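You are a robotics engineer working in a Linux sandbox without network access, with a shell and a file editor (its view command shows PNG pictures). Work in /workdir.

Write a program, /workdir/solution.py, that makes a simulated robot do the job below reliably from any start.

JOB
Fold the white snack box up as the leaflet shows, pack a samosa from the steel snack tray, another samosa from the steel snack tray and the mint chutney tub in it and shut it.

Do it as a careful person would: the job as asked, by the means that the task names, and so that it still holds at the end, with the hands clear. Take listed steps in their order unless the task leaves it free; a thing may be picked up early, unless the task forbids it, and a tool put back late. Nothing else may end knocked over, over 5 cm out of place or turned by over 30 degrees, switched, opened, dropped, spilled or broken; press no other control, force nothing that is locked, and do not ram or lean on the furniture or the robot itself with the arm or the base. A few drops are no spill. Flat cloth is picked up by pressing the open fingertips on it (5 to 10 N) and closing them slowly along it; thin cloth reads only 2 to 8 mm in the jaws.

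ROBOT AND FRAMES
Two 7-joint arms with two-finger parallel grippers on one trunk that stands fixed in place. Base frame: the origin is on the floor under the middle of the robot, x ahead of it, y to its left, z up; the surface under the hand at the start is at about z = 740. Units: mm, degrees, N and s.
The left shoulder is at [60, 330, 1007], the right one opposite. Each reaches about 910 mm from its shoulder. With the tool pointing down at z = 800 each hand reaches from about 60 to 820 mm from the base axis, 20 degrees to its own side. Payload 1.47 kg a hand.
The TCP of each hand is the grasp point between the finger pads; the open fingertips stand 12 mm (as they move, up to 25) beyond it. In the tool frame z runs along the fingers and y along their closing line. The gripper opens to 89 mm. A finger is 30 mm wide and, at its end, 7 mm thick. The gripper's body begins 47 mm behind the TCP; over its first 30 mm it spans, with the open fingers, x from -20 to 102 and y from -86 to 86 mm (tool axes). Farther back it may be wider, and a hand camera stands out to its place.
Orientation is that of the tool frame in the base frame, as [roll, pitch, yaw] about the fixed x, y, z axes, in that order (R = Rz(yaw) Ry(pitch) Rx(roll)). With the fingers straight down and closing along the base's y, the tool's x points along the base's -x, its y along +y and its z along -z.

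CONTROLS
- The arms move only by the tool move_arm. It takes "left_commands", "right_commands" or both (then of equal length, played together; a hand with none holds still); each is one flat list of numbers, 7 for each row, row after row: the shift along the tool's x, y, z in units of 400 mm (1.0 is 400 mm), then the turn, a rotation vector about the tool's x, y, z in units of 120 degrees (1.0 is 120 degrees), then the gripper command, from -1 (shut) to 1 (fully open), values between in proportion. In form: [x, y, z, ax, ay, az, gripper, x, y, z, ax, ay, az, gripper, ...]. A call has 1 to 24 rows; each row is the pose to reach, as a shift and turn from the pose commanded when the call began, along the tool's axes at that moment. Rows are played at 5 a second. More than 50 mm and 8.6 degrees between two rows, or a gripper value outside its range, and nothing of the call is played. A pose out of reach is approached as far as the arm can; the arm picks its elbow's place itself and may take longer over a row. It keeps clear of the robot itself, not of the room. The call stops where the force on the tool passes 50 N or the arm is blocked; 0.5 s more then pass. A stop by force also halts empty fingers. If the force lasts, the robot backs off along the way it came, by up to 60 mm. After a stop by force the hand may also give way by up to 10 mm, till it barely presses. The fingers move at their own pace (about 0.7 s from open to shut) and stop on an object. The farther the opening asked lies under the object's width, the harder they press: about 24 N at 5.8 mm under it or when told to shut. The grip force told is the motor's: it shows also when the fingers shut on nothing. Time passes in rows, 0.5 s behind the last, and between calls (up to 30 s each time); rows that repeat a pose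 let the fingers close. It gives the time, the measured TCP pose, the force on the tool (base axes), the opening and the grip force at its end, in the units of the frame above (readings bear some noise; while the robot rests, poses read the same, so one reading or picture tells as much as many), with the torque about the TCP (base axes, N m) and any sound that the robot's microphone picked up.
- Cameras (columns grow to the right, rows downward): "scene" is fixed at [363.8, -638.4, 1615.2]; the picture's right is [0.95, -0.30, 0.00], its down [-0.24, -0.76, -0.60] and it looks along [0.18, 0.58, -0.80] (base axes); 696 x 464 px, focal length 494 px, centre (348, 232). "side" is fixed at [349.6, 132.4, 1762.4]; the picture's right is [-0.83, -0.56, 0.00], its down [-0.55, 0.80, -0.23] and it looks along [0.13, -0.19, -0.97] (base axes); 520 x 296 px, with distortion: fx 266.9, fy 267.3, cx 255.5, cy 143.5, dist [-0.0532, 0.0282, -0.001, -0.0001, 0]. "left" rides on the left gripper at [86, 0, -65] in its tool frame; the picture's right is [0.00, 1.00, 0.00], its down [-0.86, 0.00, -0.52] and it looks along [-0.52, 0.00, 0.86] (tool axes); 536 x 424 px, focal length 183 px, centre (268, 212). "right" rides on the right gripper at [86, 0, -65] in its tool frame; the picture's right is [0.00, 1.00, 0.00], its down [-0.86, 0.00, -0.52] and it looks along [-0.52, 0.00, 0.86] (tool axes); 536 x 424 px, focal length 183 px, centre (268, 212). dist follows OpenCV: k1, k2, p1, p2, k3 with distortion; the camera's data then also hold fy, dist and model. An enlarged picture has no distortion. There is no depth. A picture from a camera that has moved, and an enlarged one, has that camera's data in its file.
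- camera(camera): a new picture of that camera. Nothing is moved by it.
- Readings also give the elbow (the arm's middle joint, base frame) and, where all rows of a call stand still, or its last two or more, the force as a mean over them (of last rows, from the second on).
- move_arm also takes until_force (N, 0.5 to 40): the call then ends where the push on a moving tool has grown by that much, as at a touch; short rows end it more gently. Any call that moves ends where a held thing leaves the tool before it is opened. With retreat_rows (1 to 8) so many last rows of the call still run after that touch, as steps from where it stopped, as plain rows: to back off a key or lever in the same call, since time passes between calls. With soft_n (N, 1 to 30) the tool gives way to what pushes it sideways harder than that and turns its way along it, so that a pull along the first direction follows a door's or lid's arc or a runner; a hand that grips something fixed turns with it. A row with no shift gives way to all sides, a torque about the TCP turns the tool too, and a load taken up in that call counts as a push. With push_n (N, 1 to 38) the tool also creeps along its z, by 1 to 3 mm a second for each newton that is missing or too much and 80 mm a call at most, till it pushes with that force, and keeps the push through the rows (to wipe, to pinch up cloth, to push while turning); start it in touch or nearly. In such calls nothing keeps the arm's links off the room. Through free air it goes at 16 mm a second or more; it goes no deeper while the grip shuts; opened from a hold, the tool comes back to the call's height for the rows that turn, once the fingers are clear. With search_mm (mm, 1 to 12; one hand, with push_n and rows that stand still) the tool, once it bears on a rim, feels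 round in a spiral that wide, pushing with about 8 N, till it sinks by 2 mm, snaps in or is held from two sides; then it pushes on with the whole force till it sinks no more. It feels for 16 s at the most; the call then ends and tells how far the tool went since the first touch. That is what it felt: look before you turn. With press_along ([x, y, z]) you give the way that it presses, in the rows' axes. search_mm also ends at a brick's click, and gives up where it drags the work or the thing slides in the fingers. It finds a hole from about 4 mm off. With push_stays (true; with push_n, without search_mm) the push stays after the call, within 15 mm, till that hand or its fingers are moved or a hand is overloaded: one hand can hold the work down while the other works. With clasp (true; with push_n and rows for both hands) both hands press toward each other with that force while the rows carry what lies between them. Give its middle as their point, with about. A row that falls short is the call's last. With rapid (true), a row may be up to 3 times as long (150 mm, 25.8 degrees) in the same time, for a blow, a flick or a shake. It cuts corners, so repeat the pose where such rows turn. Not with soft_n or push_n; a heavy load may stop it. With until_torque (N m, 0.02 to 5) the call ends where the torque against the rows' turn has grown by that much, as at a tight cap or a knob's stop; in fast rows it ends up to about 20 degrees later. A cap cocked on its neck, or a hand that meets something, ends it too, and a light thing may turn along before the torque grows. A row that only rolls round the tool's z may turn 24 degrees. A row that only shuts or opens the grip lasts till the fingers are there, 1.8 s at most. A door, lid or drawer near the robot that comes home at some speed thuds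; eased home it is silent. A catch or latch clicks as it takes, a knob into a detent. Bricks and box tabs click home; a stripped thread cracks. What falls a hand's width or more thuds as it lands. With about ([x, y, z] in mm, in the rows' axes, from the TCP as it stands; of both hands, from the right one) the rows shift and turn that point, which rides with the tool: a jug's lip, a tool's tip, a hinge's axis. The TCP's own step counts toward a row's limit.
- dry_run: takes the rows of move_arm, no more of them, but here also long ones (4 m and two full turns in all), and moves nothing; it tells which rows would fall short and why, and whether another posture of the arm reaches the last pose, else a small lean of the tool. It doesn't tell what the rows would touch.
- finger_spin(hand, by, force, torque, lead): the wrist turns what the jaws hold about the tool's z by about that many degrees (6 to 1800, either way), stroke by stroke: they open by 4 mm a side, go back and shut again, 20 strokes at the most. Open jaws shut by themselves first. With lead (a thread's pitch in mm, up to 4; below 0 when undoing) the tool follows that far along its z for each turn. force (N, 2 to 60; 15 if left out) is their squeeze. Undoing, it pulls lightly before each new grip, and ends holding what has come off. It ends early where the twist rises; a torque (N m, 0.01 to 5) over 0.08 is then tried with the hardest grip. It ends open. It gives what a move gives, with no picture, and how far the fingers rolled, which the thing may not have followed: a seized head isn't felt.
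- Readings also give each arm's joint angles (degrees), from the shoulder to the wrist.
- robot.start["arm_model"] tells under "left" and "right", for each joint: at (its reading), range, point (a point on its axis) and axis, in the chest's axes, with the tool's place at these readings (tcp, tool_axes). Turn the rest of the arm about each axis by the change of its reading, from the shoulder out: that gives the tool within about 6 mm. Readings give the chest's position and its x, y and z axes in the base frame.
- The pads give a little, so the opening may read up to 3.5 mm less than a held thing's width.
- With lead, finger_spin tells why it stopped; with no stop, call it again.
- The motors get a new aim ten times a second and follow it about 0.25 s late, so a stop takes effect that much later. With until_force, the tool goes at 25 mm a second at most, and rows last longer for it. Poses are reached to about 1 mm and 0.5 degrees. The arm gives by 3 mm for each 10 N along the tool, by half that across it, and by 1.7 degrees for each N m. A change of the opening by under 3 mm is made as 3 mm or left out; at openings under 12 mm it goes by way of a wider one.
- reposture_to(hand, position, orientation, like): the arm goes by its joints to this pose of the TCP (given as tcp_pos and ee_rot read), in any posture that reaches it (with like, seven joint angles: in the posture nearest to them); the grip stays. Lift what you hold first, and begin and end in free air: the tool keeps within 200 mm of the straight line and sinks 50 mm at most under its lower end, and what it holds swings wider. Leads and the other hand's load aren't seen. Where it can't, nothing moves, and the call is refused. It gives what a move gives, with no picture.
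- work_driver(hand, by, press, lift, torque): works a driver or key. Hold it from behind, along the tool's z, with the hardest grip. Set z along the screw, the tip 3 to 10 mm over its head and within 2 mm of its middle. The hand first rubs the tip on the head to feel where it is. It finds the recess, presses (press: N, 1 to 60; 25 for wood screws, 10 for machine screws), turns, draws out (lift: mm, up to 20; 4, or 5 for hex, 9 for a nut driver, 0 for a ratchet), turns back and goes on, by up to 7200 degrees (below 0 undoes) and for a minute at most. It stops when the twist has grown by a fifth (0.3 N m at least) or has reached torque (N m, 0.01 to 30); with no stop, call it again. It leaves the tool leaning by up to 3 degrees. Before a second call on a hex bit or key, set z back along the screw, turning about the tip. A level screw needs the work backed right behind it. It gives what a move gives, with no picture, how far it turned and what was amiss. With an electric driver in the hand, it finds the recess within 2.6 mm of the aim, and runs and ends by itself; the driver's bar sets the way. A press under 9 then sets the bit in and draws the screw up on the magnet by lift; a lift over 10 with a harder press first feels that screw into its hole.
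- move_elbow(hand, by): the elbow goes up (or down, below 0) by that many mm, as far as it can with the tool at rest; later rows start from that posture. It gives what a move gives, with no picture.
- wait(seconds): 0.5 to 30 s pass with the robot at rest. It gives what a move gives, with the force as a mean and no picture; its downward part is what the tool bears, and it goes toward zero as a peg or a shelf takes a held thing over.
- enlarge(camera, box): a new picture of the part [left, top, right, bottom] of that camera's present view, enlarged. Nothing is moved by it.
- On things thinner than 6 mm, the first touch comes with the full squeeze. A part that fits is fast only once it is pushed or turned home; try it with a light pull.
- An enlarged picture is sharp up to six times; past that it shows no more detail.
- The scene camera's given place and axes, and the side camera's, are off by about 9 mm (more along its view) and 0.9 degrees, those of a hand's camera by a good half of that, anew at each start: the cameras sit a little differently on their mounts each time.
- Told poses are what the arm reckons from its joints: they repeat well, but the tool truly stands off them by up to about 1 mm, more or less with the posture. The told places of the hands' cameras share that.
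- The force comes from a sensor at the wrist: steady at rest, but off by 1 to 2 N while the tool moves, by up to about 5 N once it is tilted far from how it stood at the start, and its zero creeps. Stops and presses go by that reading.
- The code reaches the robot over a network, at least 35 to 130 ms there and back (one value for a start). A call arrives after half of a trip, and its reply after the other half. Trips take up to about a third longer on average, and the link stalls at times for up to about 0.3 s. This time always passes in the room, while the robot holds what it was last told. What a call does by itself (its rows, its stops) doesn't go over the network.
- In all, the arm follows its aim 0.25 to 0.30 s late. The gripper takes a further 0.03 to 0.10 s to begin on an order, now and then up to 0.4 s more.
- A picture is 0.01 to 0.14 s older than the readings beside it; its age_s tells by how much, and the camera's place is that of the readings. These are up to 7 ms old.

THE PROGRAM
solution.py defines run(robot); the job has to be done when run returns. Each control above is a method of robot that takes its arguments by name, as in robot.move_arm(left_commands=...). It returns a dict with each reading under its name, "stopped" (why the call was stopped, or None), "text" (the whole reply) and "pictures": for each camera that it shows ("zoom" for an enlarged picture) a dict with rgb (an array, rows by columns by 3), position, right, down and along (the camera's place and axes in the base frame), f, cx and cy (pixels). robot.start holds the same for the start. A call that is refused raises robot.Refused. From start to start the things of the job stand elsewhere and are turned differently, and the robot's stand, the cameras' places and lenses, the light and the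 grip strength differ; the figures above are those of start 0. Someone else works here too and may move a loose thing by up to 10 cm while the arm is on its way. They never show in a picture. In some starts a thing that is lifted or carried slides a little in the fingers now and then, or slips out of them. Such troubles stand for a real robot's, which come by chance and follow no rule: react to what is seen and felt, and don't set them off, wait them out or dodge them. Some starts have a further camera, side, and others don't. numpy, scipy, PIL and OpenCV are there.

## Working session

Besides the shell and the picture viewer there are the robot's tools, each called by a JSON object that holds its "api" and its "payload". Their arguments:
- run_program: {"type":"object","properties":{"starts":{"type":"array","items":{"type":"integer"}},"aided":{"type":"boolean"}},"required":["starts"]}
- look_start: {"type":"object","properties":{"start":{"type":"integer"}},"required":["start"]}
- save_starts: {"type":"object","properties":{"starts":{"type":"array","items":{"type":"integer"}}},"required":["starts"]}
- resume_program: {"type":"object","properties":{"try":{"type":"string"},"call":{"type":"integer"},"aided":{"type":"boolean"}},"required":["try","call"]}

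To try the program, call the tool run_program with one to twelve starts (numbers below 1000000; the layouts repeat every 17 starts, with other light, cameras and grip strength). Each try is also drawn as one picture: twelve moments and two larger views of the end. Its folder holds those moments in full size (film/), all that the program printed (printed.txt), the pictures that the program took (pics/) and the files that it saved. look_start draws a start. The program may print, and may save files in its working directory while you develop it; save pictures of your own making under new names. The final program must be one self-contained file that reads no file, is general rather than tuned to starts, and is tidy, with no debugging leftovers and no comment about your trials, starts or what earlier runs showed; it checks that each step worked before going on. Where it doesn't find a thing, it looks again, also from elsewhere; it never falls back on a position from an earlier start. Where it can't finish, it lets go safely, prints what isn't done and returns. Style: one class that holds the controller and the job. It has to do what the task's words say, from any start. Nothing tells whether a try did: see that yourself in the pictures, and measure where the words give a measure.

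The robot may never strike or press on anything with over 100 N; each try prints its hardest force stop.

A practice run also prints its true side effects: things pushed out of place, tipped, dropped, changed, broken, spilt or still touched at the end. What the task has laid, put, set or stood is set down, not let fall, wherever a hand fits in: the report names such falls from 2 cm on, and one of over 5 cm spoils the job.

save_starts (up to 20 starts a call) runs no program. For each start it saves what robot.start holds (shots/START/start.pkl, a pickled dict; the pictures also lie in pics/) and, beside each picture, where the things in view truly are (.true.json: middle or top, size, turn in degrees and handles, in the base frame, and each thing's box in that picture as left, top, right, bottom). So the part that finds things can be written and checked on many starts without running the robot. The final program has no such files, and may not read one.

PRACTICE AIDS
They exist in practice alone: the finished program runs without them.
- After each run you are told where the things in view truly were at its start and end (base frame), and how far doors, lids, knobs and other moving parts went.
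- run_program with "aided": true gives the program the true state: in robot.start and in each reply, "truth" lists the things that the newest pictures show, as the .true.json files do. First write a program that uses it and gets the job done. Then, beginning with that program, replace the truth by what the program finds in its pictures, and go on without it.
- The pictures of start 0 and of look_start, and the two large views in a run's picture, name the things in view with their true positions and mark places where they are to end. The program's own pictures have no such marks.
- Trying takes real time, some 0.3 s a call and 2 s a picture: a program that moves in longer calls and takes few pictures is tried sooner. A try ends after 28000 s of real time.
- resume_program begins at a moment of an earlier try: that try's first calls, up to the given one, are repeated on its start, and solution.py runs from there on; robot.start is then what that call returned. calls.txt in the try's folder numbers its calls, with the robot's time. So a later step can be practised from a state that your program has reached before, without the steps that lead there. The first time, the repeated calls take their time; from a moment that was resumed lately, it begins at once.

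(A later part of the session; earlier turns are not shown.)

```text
truly, at the end (base frame, mm): white snack box middle [426.0, -149.0, 741.0], turned 179.0 degrees; samosa middle [383.0, -172.0, 752.0], turned -122.0 degrees; white snack box inside top [426.0, -150.0, 742.0], turned 179.0 degrees; samosa middle [469.0, -165.0, 752.0], turned -2.0 degrees; mint chutney tub middle [425.0, -126.0, 754.0], turned -123.0 degrees; white snack box wall top middle [427.0, -71.0, 797.0], turned to 88.3 degrees (shut 90.0, open 0.0); white snack box lid flap middle [427.0, -77.0, 773.0], turned to 87.9 degrees (shut 90.0, open 0.0); white snack box front wall middle [427.0, -69.0, 769.0], turned to 89.5 degrees (shut 90.0, open 0.0); white snack box inner wall middle [427.0, -74.0, 770.0], turned to 91.0 degrees (shut 90.0, open 0.0); white snack box right front ear middle [361.0, -70.0, 769.0], turned to 89.6 degrees (shut 90.0, open 0.0); white snack box left front ear middle [494.0, -73.0, 769.0], turned to 89.6 degrees (shut 90.0, open 0.0); white snack box lid middle [425.0, -154.0, 797.0], turned to 92.0 degrees (shut 90.0, open 0.0); white snack box right lid wing middle [335.0, -148.0, 775.0], turned to 96.0 degrees (shut 90.0, open 0.0); white snack box left lid wing middle [516.0, -153.0, 775.0], turned to 95.6 degrees (shut 90.0, open 0.0); white snack box right side middle [330.0, -146.0, 769.0], turned to 90.1 degrees (shut 90.0, open 0.0); white snack box left side middle [522.0, -151.0, 769.0], turned to 89.4 degrees (shut 90.0, open 0.0)
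truly, parts that move: white snack box back wall turns from 90 (shut) to 0 (open) degrees: -0 at the start, -0 to 90.4 on the way, 87.9 at the end; white snack box left side turns from 90 (shut) to 0 (open) degrees: 0 at the start, 0 to 153.4 on the way, 89.4 at the end; white snack box left back ear turns from 90 (shut) to 0 (open) degrees: 0 at the start, -42.1 to 153.5 on the way, 89.5 at the end; white snack box front wall turns from 90 (shut) to 0 (open) degrees: -0 at the start, -0.1 to 90.6 on the way, 89.5 at the end; white snack box right side turns from 90 (shut) to 0 (open) degrees: -0 at the start, -0 to 153.8 on the way, 90.1 at the end; white snack box right back ear turns from 90 (shut) to 0 (open) degrees: 0 at the start, -43.7 to 154 on the way, 89.5 at the end; white snack box wall top turns from 90 (shut) to 0 (open) degrees: -0 at the start, -0 to 91.6 on the way, 88.3 at the end; white snack box lid turns from 90 (shut) to 0 (open) degrees: -0 at the start, -1.7 to 92.1 on the way, 92 at the end
The box is folded, packed and shut.

start 320: the program ran to its end; ended at 793 s after 382 calls; force stops 0; side effects: none; picture: runs/116_start320/film.png
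truly, at the start (base frame, mm): white snack box middle [480.0, -107.0, 741.0], turned 143.0 degrees; samosa middle [617.0, 245.0, 754.0], turned -50.0 degrees; white snack box inside top [479.0, -108.0, 742.0], turned 143.0 degrees; samosa middle [535.0, 267.0, 754.0], turned -100.0 degrees; mint chutney tub middle [699.0, 213.0, 756.0], turned -108.0 degrees; white snack box front wall middle [545.0, -21.0, 741.0], turned to -0.0 degrees (shut 90.0, open 0.0); white snack box back wall middle [415.0, -192.0, 741.0], turned to -0.0 degrees (shut 90.0, open 0.0); white snack box right side middle [381.0, -32.0, 741.0], turned to 0.0 degrees (shut 90.0, open 0.0); white snack box wall top middle [564.0, 3.0, 741.0], turned to -0.0 degrees (shut 90.0, open 0.0); white snack box left side middle [579.0, -182.0, 741.0], turned to -0.0 degrees (shut 90.0, open 0.0); white snack box right front ear middle [446.0, 53.0, 741.0], turned to -0.0 degrees (shut 90.0, open 0.0); white snack box inner wall middle [582.0, 27.0, 741.0], turned to -0.0 degrees (shut 90.0, open 0.0); white snack box left front ear middle [643.0, -97.0, 741.0], turned to -0.0 degrees (shut 90.0, open 0.0); white snack box right back ear middle [317.0, -117.0, 741.0], turned to 0.0 degrees (shut 90.0, open 0.0); white snack box left back ear middle [514.0, -266.0, 741.0], turned to 0.0 degrees (shut 90.0, open 0.0); steel snack tray middle [613.0, 241.0, 746.0], turned -108.0 degrees
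truly, at the end (base frame, mm): white snack box middle [458.0, -99.0, 741.0], turned -179.0 degrees; samosa middle [412.0, -114.0, 752.0], turned 2.0 degrees; white snack box inside top [458.0, -101.0, 742.0], turned -179.0 degrees; samosa middle [511.0, -123.0, 752.0], turned -119.0 degrees; mint chutney tub middle [458.0, -75.0, 754.0], turned -95.0 degrees; white snack box wall top middle [456.0, -22.0, 797.0], turned to 89.3 degrees (shut 90.0, open 0.0); white snack box front wall middle [456.0, -20.0, 769.0], turned to 89.5 degrees (shut 90.0, open 0.0); white snack box lid flap middle [456.0, -28.0, 771.0], turned to 87.2 degrees (shut 90.0, open 0.0); white snack box inner wall middle [456.0, -25.0, 769.0], turned to 90.0 degrees (shut 90.0, open 0.0); white snack box left front ear middle [523.0, -21.0, 769.0], turned to 89.6 degrees (shut 90.0, open 0.0); white snack box right front ear middle [390.0, -24.0, 768.0], turned to 89.6 degrees (shut 90.0, open 0.0); white snack box lid middle [458.0, -105.0, 796.0], turned to 92.8 degrees (shut 90.0, open 0.0); white snack box right lid wing middle [368.0, -103.0, 774.0], turned to 95.7 degrees (shut 90.0, open 0.0); white snack box left lid wing middle [548.0, -99.0, 774.0], turned to 95.4 degrees (shut 90.0, open 0.0); white snack box right side middle [363.0, -102.0, 769.0], turned to 91.2 degrees (shut 90.0, open 0.0); white snack box left side middle [554.0, -97.0, 769.0], turned to 89.5 degrees (shut 90.0, open 0.0)
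truly, parts that move: white snack box front wall turns from 90 (shut) to 0 (open) degrees: -0 at the start, -0.1 to 90.6 on the way, 89.5 at the end; white snack box back wall turns from 90 (shut) to 0 (open) degrees: -0 at the start, -0 to 90.4 on the way, 87.9 at the end; white snack box right side turns from 90 (shut) to 0 (open) degrees: 0 at the start, 0 to 154 on the way, 91.2 at the end; white snack box wall top turns from 90 (shut) to 0 (open) degrees: -0 at the start, -0 to 92.9 on the way, 89.3 at the end; white snack box left side turns from 90 (shut) to 0 (open) degrees: -0 at the start, -0 to 153.6 on the way, 89.5 at the end; white snack box right front ear turns from 90 (shut) to 0 (open) degrees: -0 at the start, -45.2 to 152.5 on the way, 89.6 at the end; white snack box inner wall turns from 90 (shut) to 0 (open) degrees: -0 at the start, -0 to 137.7 on the way, 90 at the end; white snack box left front ear turns from 90 (shut) to 0 (open) degrees: -0 at the start, -42.5 to 153.8 on the way, 89.6 at the end
The box is folded, packed and shut.

start 321: the program ran to its end; ended at 849 s after 396 calls; force stops 0; side effects: none; picture: runs/116_start321/film.png
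truly, at the start (base frame, mm): white snack box middle [555.0, -158.0, 741.0], turned 159.0 degrees; samosa middle [765.0, 139.0, 754.0], turned 52.0 degrees; white snack box inside top [554.0, -159.0, 742.0], turned 159.0 degrees; samosa middle [703.0, 196.0, 754.0], turned 102.0 degrees; mint chutney tub middle [647.0, 264.0, 756.0], turned 44.0 degrees; white snack box back wall middle [517.0, -259.0, 741.0], turned to -0.0 degrees (shut 90.0, open 0.0); white snack box front wall middle [593.0, -57.0, 741.0], turned to -0.0 degrees (shut 90.0, open 0.0); white snack box right side middle [439.0, -114.0, 741.0], turned to 0.0 degrees (shut 90.0, open 0.0); white snack box left side middle [671.0, -202.0, 741.0], turned to 0.0 degrees (shut 90.0, open 0.0); white snack box wall top middle [604.0, -29.0, 741.0], turned to -0.0 degrees (shut 90.0, open 0.0); white snack box right back ear middle [401.0, -214.0, 741.0], turned to 0.0 degrees (shut 90.0, open 0.0); white snack box right front ear middle [477.0, -15.0, 741.0], turned to -0.0 degrees (shut 90.0, open 0.0); white snack box left back ear middle [633.0, -301.0, 741.0], turned to 0.0 degrees (shut 90.0, open 0.0); white snack box left front ear middle [708.0, -102.0, 741.0], turned to -0.0 degrees (shut 90.0, open 0.0); white snack box inner wall middle [614.0, -1.0, 741.0], turned to -0.0 degrees (shut 90.0, open 0.0); white snack box lid middle [480.0, -356.0, 741.0], turned to 0.0 degrees (shut 90.0, open 0.0)
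truly, at the end (base frame, mm): white snack box middle [508.0, -70.0, 741.0], turned -169.0 degrees; samosa middle [460.0, -103.0, 752.0], turned 128.0 degrees; white snack box inside top [508.0, -71.0, 742.0], turned -169.0 degrees; samosa middle [556.0, -75.0, 752.0], turned 10.0 degrees; mint chutney tub middle [504.0, -45.0, 754.0], turned 70.0 degrees; white snack box wall top middle [493.0, 7.0, 797.0], turned to 85.6 degrees (shut 90.0, open 0.0); white snack box lid flap middle [494.0, 0.0, 773.0], turned to 87.7 degrees (shut 90.0, open 0.0); white snack box front wall middle [493.0, 9.0, 769.0], turned to 89.5 degrees (shut 90.0, open 0.0); white snack box inner wall middle [494.0, 4.0, 770.0], turned to 93.6 degrees (shut 90.0, open 0.0); white snack box right front ear middle [428.0, -6.0, 769.0], turned to 89.6 degrees (shut 90.0, open 0.0); white snack box left front ear middle [559.0, 19.0, 769.0], turned to 89.6 degrees (shut 90.0, open 0.0); white snack box lid middle [509.0, -75.0, 797.0], turned to 92.2 degrees (shut 90.0, open 0.0); white snack box left lid wing middle [597.0, -54.0, 775.0], turned to 95.3 degrees (shut 90.0, open 0.0); white snack box right side middle [413.0, -88.0, 769.0], turned to 89.8 degrees (shut 90.0, open 0.0); white snack box left side middle [602.0, -52.0, 769.0], turned to 89.9 degrees (shut 90.0, open 0.0); white snack box back wall middle [523.0, -149.0, 769.0], turned to 87.9 degrees (shut 90.0, open 0.0)
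truly, parts that move: white snack box back wall turns from 90 (shut) to 0 (open) degrees: -0 at the start, -0 to 90.4 on the way, 87.9 at the end; white snack box front wall turns from 90 (shut) to 0 (open) degrees: -0 at the start, -0.1 to 90.5 on the way, 89.5 at the end; white snack box right side turns from 90 (shut) to 0 (open) degrees: 0 at the start, 0 to 154.5 on the way, 89.8 at the end; white snack box left side turns from 90 (shut) to 0 (open) degrees: 0 at the start, 0 to 152.1 on the way, 89.9 at the end; white snack box wall top turns from 90 (shut) to 0 (open) degrees: -0 at the start, -0 to 92 on the way, 85.6 at the end; white snack box right back ear turns from 90 (shut) to 0 (open) degrees: 0 at the start, -47 to 154.4 on the way, 89.5 at the end; white snack box right front ear turns from 90 (shut) to 0 (open) degrees: -0 at the start, -47 to 153.1 on the way, 89.6 at the end; white snack box left back ear turns from 90 (shut) to 0 (open) degrees: 0 at the start, -35.8 to 154.2 on the way, 89.5 at the end
The box is folded, packed and shut.

start 323: the program ran to its end; ended at 808 s after 381 calls; force stops 0; side effects: none; picture: runs/116_start323/film.png
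truly, at the start (base frame, mm): white snack box middle [499.0, -129.0, 741.0], turned -158.0 degrees; samosa middle [565.0, 157.0, 756.0], turned 92.0 degrees; white snack box inside top [499.0, -130.0, 742.0], turned -158.0 degrees; samosa middle [617.0, 91.0, 756.0], turned 42.0 degrees; mint chutney tub middle [520.0, 233.0, 757.0], turned 34.0 degrees; white snack box right front ear middle [345.0, -76.0, 741.0], turned to 0.0 degrees (shut 90.0, open 0.0); white snack box right side middle [384.0, -175.0, 741.0], turned to 0.0 degrees (shut 90.0, open 0.0); steel snack tray middle [571.0, 159.0, 747.0], turned 34.0 degrees; white snack box front wall middle [459.0, -29.0, 741.0], turned to 0.0 degrees (shut 90.0, open 0.0); roti cloth middle [556.0, 481.0, 753.0], its own corners [[480.0, 486.0, 741.0], [556.0, 528.0, 741.0], [682.0, 532.0, 741.0], [569.0, 431.0, 741.0]], 30% lying open; white snack box wall top middle [448.0, -1.0, 741.0], turned to 0.0 degrees (shut 90.0, open 0.0); white snack box inner wall middle [437.0, 27.0, 741.0], turned to 0.0 degrees (shut 90.0, open 0.0); white snack box right back ear middle [424.0, -274.0, 741.0], turned to -0.0 degrees (shut 90.0, open 0.0); white snack box back wall middle [539.0, -229.0, 741.0], turned to -0.0 degrees (shut 90.0, open 0.0); white snack box left front ear middle [574.0, 16.0, 741.0], turned to -0.0 degrees (shut 90.0, open 0.0); white snack box left side middle [614.0, -83.0, 741.0], turned to -0.2 degrees (shut 90.0, open 0.0)
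truly, at the end (base frame, mm): white snack box middle [457.0, -146.0, 741.0], turned -166.0 degrees; samosa middle [412.0, -184.0, 752.0], turned 133.0 degrees; samosa middle [504.0, -151.0, 752.0], turned 14.0 degrees; mint chutney tub middle [451.0, -123.0, 754.0], turned 63.0 degrees; white snack box wall top middle [439.0, -71.0, 797.0], turned to 87.4 degrees (shut 90.0, open 0.0); white snack box lid flap middle [440.0, -77.0, 772.0], turned to 87.6 degrees (shut 90.0, open 0.0); white snack box front wall middle [438.0, -69.0, 769.0], turned to 89.5 degrees (shut 90.0, open 0.0); white snack box inner wall middle [440.0, -74.0, 770.0], turned to 91.8 degrees (shut 90.0, open 0.0); white snack box left front ear middle [503.0, -55.0, 768.0], turned to 89.6 degrees (shut 90.0, open 0.0); white snack box right front ear middle [374.0, -87.0, 769.0], turned to 89.6 degrees (shut 90.0, open 0.0); white snack box lid middle [459.0, -152.0, 797.0], turned to 92.3 degrees (shut 90.0, open 0.0); white snack box left lid wing middle [546.0, -126.0, 775.0], turned to 95.8 degrees (shut 90.0, open 0.0); white snack box right lid wing middle [370.0, -170.0, 775.0], turned to 95.8 degrees (shut 90.0, open 0.0); white snack box left side middle [550.0, -123.0, 769.0], turned to 90.8 degrees (shut 90.0, open 0.0); white snack box right side middle [364.0, -169.0, 769.0], turned to 89.6 degrees (shut 90.0, open 0.0); white snack box back wall middle [477.0, -225.0, 769.0], turned to 87.9 degrees (shut 90.0, open 0.0)
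truly, parts that move: white snack box right front ear turns from 90 (shut) to 0 (open) degrees: 0 at the start, -49.2 to 154.2 on the way, 89.6 at the end; white snack box right side turns from 90 (shut) to 0 (open) degrees: 0 at the start, 0 to 155.1 on the way, 89.6 at the end; white snack box front wall turns from 90 (shut) to 0 (open) degrees: 0 at the start, -0.1 to 90.6 on the way, 89.5 at the end; white snack box wall top turns from 90 (shut) to 0 (open) degrees: 0 at the start, 0 to 91.1 on the way, 87.4 at the end; white snack box inner wall turns from 90 (shut) to 0 (open) degrees: 0 at the start, 0 to 138.9 on the way, 91.8 at the end; white snack box right back ear turns from 90 (shut) to 0 (open) degrees: -0 at the start, -49.1 to 155.1 on the way, 89.5 at the end; white snack box back wall turns from 90 (shut) to 0 (open) degrees: -0 at the start, -0 to 90.4 on the way, 87.9 at the end; white snack box left front ear turns from 90 (shut) to 0 (open) degrees: -0 at the start, -41.8 to 154 on the way, 89.6 at the end
The box is folded, packed and shut.

start 324: the program ran to its end; ended at 859 s after 409 calls; force stops 0; side effects: none; picture: runs/116_start324/film.png
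truly, at the start (base frame, mm): white snack box middle [440.0, -240.0, 741.0], turned 180.0 degrees; samosa middle [380.0, 48.0, 754.0], turned -49.0 degrees; white snack box inside top [440.0, -242.0, 742.0], turned 180.0 degrees; samosa middle [447.0, 98.0, 754.0], turned 1.0 degrees; mint chutney tub middle [524.0, 142.0, 756.0], turned -57.0 degrees; white snack box back wall middle [440.0, -348.0, 741.0], turned to -0.0 degrees (shut 90.0, open 0.0); white snack box left back ear middle [563.0, -347.0, 741.0], turned to 0.0 degrees (shut 90.0, open 0.0); white snack box left side middle [564.0, -241.0, 741.0], turned to 0.0 degrees (shut 90.0, open 0.0); white snack box lid middle [439.0, -452.0, 741.0], turned to 0.0 degrees (shut 90.0, open 0.0); white snack box left lid wing middle [554.0, -456.0, 741.0], turned to 0.0 degrees (shut 90.0, open 0.0); steel snack tray middle [449.0, 92.0, 746.0], turned -57.0 degrees; white snack box right back ear middle [316.0, -347.0, 741.0], turned to 0.0 degrees (shut 90.0, open 0.0); white snack box left front ear middle [564.0, -134.0, 741.0], turned to -0.0 degrees (shut 90.0, open 0.0); white snack box front wall middle [440.0, -133.0, 741.0], turned to -0.0 degrees (shut 90.0, open 0.0); white snack box right side middle [316.0, -240.0, 741.0], turned to -0.0 degrees (shut 90.0, open 0.0); white snack box right lid wing middle [325.0, -456.0, 741.0], turned to 0.0 degrees (shut 90.0, open 0.0)
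truly, at the end (base frame, mm): white snack box middle [487.0, -137.0, 741.0], turned 167.0 degrees; samosa middle [436.0, -140.0, 752.0], turned -12.0 degrees; white snack box inside top [487.0, -138.0, 742.0], turned 167.0 degrees; samosa middle [526.0, -161.0, 752.0], turned -12.0 degrees; mint chutney tub middle [491.0, -115.0, 754.0], turned -70.0 degrees; white snack box wall top middle [504.0, -61.0, 797.0], turned to 86.8 degrees (shut 90.0, open 0.0); white snack box lid flap middle [503.0, -68.0, 773.0], turned to 87.8 degrees (shut 90.0, open 0.0); white snack box front wall middle [505.0, -59.0, 769.0], turned to 89.5 degrees (shut 90.0, open 0.0); white snack box inner wall middle [504.0, -64.0, 770.0], turned to 92.4 degrees (shut 90.0, open 0.0); white snack box right front ear middle [439.0, -47.0, 769.0], turned to 89.6 degrees (shut 90.0, open 0.0); white snack box left front ear middle [570.0, -76.0, 769.0], turned to 89.6 degrees (shut 90.0, open 0.0); white snack box lid middle [486.0, -142.0, 797.0], turned to 92.0 degrees (shut 90.0, open 0.0); white snack box right lid wing middle [399.0, -119.0, 775.0], turned to 95.4 degrees (shut 90.0, open 0.0); white snack box left lid wing middle [575.0, -158.0, 775.0], turned to 95.1 degrees (shut 90.0, open 0.0); steel snack tray middle [449.0, 94.0, 746.0], turned -57.0 degrees; white snack box right side middle [394.0, -116.0, 769.0], turned to 89.9 degrees (shut 90.0, open 0.0)
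truly, parts that move: white snack box back wall turns from 90 (shut) to 0 (open) degrees: -0 at the start, -0 to 90.4 on the way, 87.9 at the end; white snack box left back ear turns from 90 (shut) to 0 (open) degrees: 0 at the start, -46.5 to 154.2 on the way, 89.5 at the end; white snack box left side turns from 90 (shut) to 0 (open) degrees: 0 at the start, 0 to 154.6 on the way, 89.5 at the end; white snack box lid turns from 90 (shut) to 0 (open) degrees: 0 at the start, -1.5 to 93.3 on the way, 92 at the end; white snack box left lid wing turns from 90 (shut) to 0 (open) degrees: 0 at the start, 0 to 163.3 on the way, 95.1 at the end; white snack box right back ear turns from 90 (shut) to 0 (open) degrees: 0 at the start, -51.8 to 155 on the way, 89.5 at the end; white snack box left front ear turns from 90 (shut) to 0 (open) degrees: -0 at the start, -46.6 to 153.6 on the way, 89.6 at the end; white snack box front wall turns from 90 (shut) to 0 (open) degrees: -0 at the start, -0.1 to 90.6 on the way, 89.5 at the end
The box is folded, packed and shut.

start 325: the program ran to its end; ended at 807 s after 382 calls; force stops 0; side effects: none; picture: runs/116_start325/film.png
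truly, at the start (base frame, mm): white snack box middle [384.0, -26.0, 741.0], turned -178.0 degrees; samosa middle [483.0, 213.0, 756.0], turned 91.0 degrees; white snack box inside top [384.0, -27.0, 742.0], turned -178.0 degrees; samosa middle [400.0, 219.0, 756.0], turned 141.0 degrees; mint chutney tub middle [313.0, 236.0, 757.0], turned 83.0 degrees; white snack box left side middle [508.0, -22.0, 741.0], turned to 0.0 degrees (shut 90.0, open 0.0); steel snack tray middle [402.0, 225.0, 747.0], turned 83.0 degrees; white snack box left front ear middle [504.0, 85.0, 741.0], turned to -0.0 degrees (shut 90.0, open 0.0); white snack box left back ear middle [511.0, -128.0, 741.0], turned to 0.0 degrees (shut 90.0, open 0.0); white snack box front wall middle [380.0, 82.0, 741.0], turned to 0.0 degrees (shut 90.0, open 0.0); white snack box back wall middle [387.0, -134.0, 741.0], turned to 0.1 degrees (shut 90.0, open 0.0); white snack box wall top middle [379.0, 112.0, 741.0], turned to -0.1 degrees (shut 90.0, open 0.0); white snack box inner wall middle [378.0, 142.0, 741.0], turned to -0.1 degrees (shut 90.0, open 0.0); white snack box right side middle [260.0, -30.0, 741.0], turned to -0.0 degrees (shut 90.0, open 0.0); white snack box left lid wing middle [506.0, -237.0, 741.0], turned to 0.0 degrees (shut 90.0, open 0.0); white snack box right front ear middle [256.0, 76.0, 741.0], turned to -0.0 degrees (shut 90.0, open 0.0)
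truly, at the end (base frame, mm): white snack box middle [455.0, -106.0, 741.0], turned -179.0 degrees; samosa middle [413.0, -133.0, 752.0], turned -120.0 degrees; white snack box inside top [455.0, -108.0, 742.0], turned -179.0 degrees; mint chutney tub middle [454.0, -84.0, 754.0], turned 99.0 degrees; white snack box wall top middle [454.0, -29.0, 797.0], turned to 87.6 degrees (shut 90.0, open 0.0); white snack box lid flap middle [454.0, -35.0, 773.0], turned to 87.8 degrees (shut 90.0, open 0.0); white snack box front wall middle [454.0, -27.0, 769.0], turned to 89.5 degrees (shut 90.0, open 0.0); white snack box inner wall middle [454.0, -32.0, 770.0], turned to 91.6 degrees (shut 90.0, open 0.0); white snack box left front ear middle [520.0, -28.0, 769.0], turned to 89.6 degrees (shut 90.0, open 0.0); white snack box right front ear middle [387.0, -30.0, 768.0], turned to 89.6 degrees (shut 90.0, open 0.0); white snack box lid middle [455.0, -112.0, 797.0], turned to 92.1 degrees (shut 90.0, open 0.0); white snack box right lid wing middle [364.0, -109.0, 775.0], turned to 95.4 degrees (shut 90.0, open 0.0); white snack box left lid wing middle [545.0, -107.0, 775.0], turned to 95.0 degrees (shut 90.0, open 0.0); white snack box right side middle [359.0, -108.0, 769.0], turned to 90.6 degrees (shut 90.0, open 0.0); white snack box left side middle [551.0, -105.0, 769.0], turned to 89.8 degrees (shut 90.0, open 0.0); white snack box back wall middle [456.0, -187.0, 769.0], turned to 87.9 degrees (shut 90.0, open 0.0)
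truly, parts that move: white snack box left side turns from 90 (shut) to 0 (open) degrees: 0 at the start, 0 to 155.4 on the way, 89.8 at the end; white snack box left front ear turns from 90 (shut) to 0 (open) degrees: -0 at the start, -50.3 to 154.9 on the way, 89.6 at the end; white snack box left back ear turns from 90 (shut) to 0 (open) degrees: 0 at the start, -50.2 to 153.9 on the way, 89.5 at the end; white snack box front wall turns from 90 (shut) to 0 (open) degrees: 0 at the start, -0.1 to 90.6 on the way, 89.5 at the end; white snack box back wall turns from 90 (shut) to 0 (open) degrees: 0.1 at the start, 0 to 90.4 on the way, 87.9 at the end; white snack box wall top turns from 90 (shut) to 0 (open) degrees: -0.1 at the start, -0.1 to 91.3 on the way, 87.6 at the end; white snack box inner wall turns from 90 (shut) to 0 (open) degrees: -0.1 at the start, -0.1 to 139.2 on the way, 91.6 at the end; white snack box right side turns from 90 (shut) to 0 (open) degrees: -0 at the start, -0 to 155 on the way, 90.6 at the end
The box is folded, packed and shut.

start 328: the program ran to its end; ended at 959 s after 443 calls; force stops 0; side effects: none; picture: runs/116_start328/film.png
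truly, at the start (base frame, mm): white snack box middle [509.0, -240.0, 741.0], turned -20.0 degrees; samosa middle [543.0, 192.0, 754.0], turned -46.0 degrees; white snack box inside top [509.0, -238.0, 742.0], turned -20.0 degrees; samosa middle [461.0, 208.0, 754.0], turned -96.0 degrees; mint chutney tub middle [627.0, 165.0, 756.0], turned -104.0 degrees; steel snack tray middle [540.0, 187.0, 746.0], turned -104.0 degrees; white snack box left side middle [392.0, -197.0, 741.0], turned to 0.0 degrees (shut 90.0, open 0.0); white snack box left back ear middle [429.0, -97.0, 741.0], turned to 0.0 degrees (shut 90.0, open 0.0); white snack box left front ear middle [356.0, -297.0, 741.0], turned to -0.0 degrees (shut 90.0, open 0.0); white snack box back wall middle [545.0, -138.0, 741.0], turned to -0.0 degrees (shut 90.0, open 0.0); white snack box front wall middle [472.0, -341.0, 741.0], turned to -0.0 degrees (shut 90.0, open 0.0); white snack box wall top middle [461.0, -369.0, 741.0], turned to 0.0 degrees (shut 90.0, open 0.0); white snack box left lid wing middle [475.0, 2.0, 741.0], turned to 0.0 degrees (shut 90.0, open 0.0); white snack box inner wall middle [451.0, -397.0, 741.0], turned to 0.0 degrees (shut 90.0, open 0.0); white snack box lid flap middle [615.0, 53.0, 741.0], turned to -0.0 degrees (shut 90.0, open 0.0); white snack box lid middle [581.0, -41.0, 741.0], turned to 0.0 degrees (shut 90.0, open 0.0)
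truly, at the end (base frame, mm): white snack box middle [512.0, -86.0, 741.0], turned -167.0 degrees; samosa middle [470.0, -109.0, 752.0], turned 13.0 degrees; white snack box inside top [512.0, -87.0, 742.0], turned -167.0 degrees; samosa middle [557.0, -90.0, 752.0], turned 12.0 degrees; mint chutney tub middle [507.0, -62.0, 754.0], turned -77.0 degrees; white snack box wall top middle [495.0, -10.0, 797.0], turned to 86.4 degrees (shut 90.0, open 0.0); white snack box lid flap middle [496.0, -17.0, 774.0], turned to 88.2 degrees (shut 90.0, open 0.0); white snack box front wall middle [494.0, -8.0, 769.0], turned to 89.5 degrees (shut 90.0, open 0.0); white snack box inner wall middle [496.0, -13.0, 770.0], turned to 92.8 degrees (shut 90.0, open 0.0); white snack box right front ear middle [430.0, -25.0, 769.0], turned to 89.6 degrees (shut 90.0, open 0.0); white snack box left front ear middle [560.0, 4.0, 769.0], turned to 89.6 degrees (shut 90.0, open 0.0); white snack box lid middle [513.0, -92.0, 798.0], turned to 91.7 degrees (shut 90.0, open 0.0); white snack box right lid wing middle [424.0, -108.0, 776.0], turned to 95.8 degrees (shut 90.0, open 0.0); white snack box left lid wing middle [601.0, -67.0, 776.0], turned to 95.0 degrees (shut 90.0, open 0.0); white snack box right side middle [418.0, -107.0, 769.0], turned to 89.8 degrees (shut 90.0, open 0.0); white snack box left side middle [606.0, -65.0, 769.0], turned to 90.2 degrees (shut 90.0, open 0.0)
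truly, parts that move: white snack box left side turns from 90 (shut) to 0 (open) degrees: 0 at the start, -0.1 to 154.8 on the way, 90.2 at the end; white snack box left back ear turns from 90 (shut) to 0 (open) degrees: 0 at the start, -47.4 to 153.8 on the way, 89.5 at the end; white snack box left front ear turns from 90 (shut) to 0 (open) degrees: -0 at the start, -47.5 to 153.4 on the way, 89.6 at the end; white snack box back wall turns from 90 (shut) to 0 (open) degrees: -0 at the start, -0 to 90.4 on the way, 87.9 at the end; white snack box front wall turns from 90 (shut) to 0 (open) degrees: -0 at the start, -0.1 to 90.5 on the way, 89.5 at the end; white snack box wall top turns from 90 (shut) to 0 (open) degrees: 0 at the start, 0 to 91.2 on the way, 86.4 at the end; white snack box left lid wing turns from 90 (shut) to 0 (open) degrees: 0 at the start, 0 to 163.3 on the way, 95 at the end; white snack box inner wall turns from 90 (shut) to 0 (open) degrees: 0 at the start, 0 to 139.8 on the way, 92.8 at the end
The box is folded, packed and shut.
```

```bash
cd /workdir; cmp solution.py dev/final_v5.py && cmp solution.py runs/116_start325/solution.py && echo same; python3 - <<'E'
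import cv2,glob,numpy as np
ims=[]
for d in sorted(glob.glob('runs/116_start*'))+sorted(glob.glob('runs/112_start*')):
    f=sorted(glob.glob(d+'/pics/*_left.png'))[-3]
    i=cv2.imread(f); h,w=i.shape[:2]
    c=cv2.resize(i[int(h*.36):int(h*.8),int(w*.3):int(w*.7)],(240,210),interpolation=cv2.INTER_AREA)
    cv2.putText(c,d[5:],(3,14),0,0.5,(0,0,255),1); ims.append(c)
cv2.imwrite('v/a.png',np.vstack([np.hstack(ims[k:k+6]) for k in range(0,24,6)]))
E
grep -n -i -E "open\(|truth|debug|todo|start [0-9]|trial|earlier" solution.py; grep -c . runs/116_*/printed.txt | cut -d: -f2 | tr '\n' ' '
```

```text
same
1 1 1 1 1 1 1 1 1 1 1 1 
```

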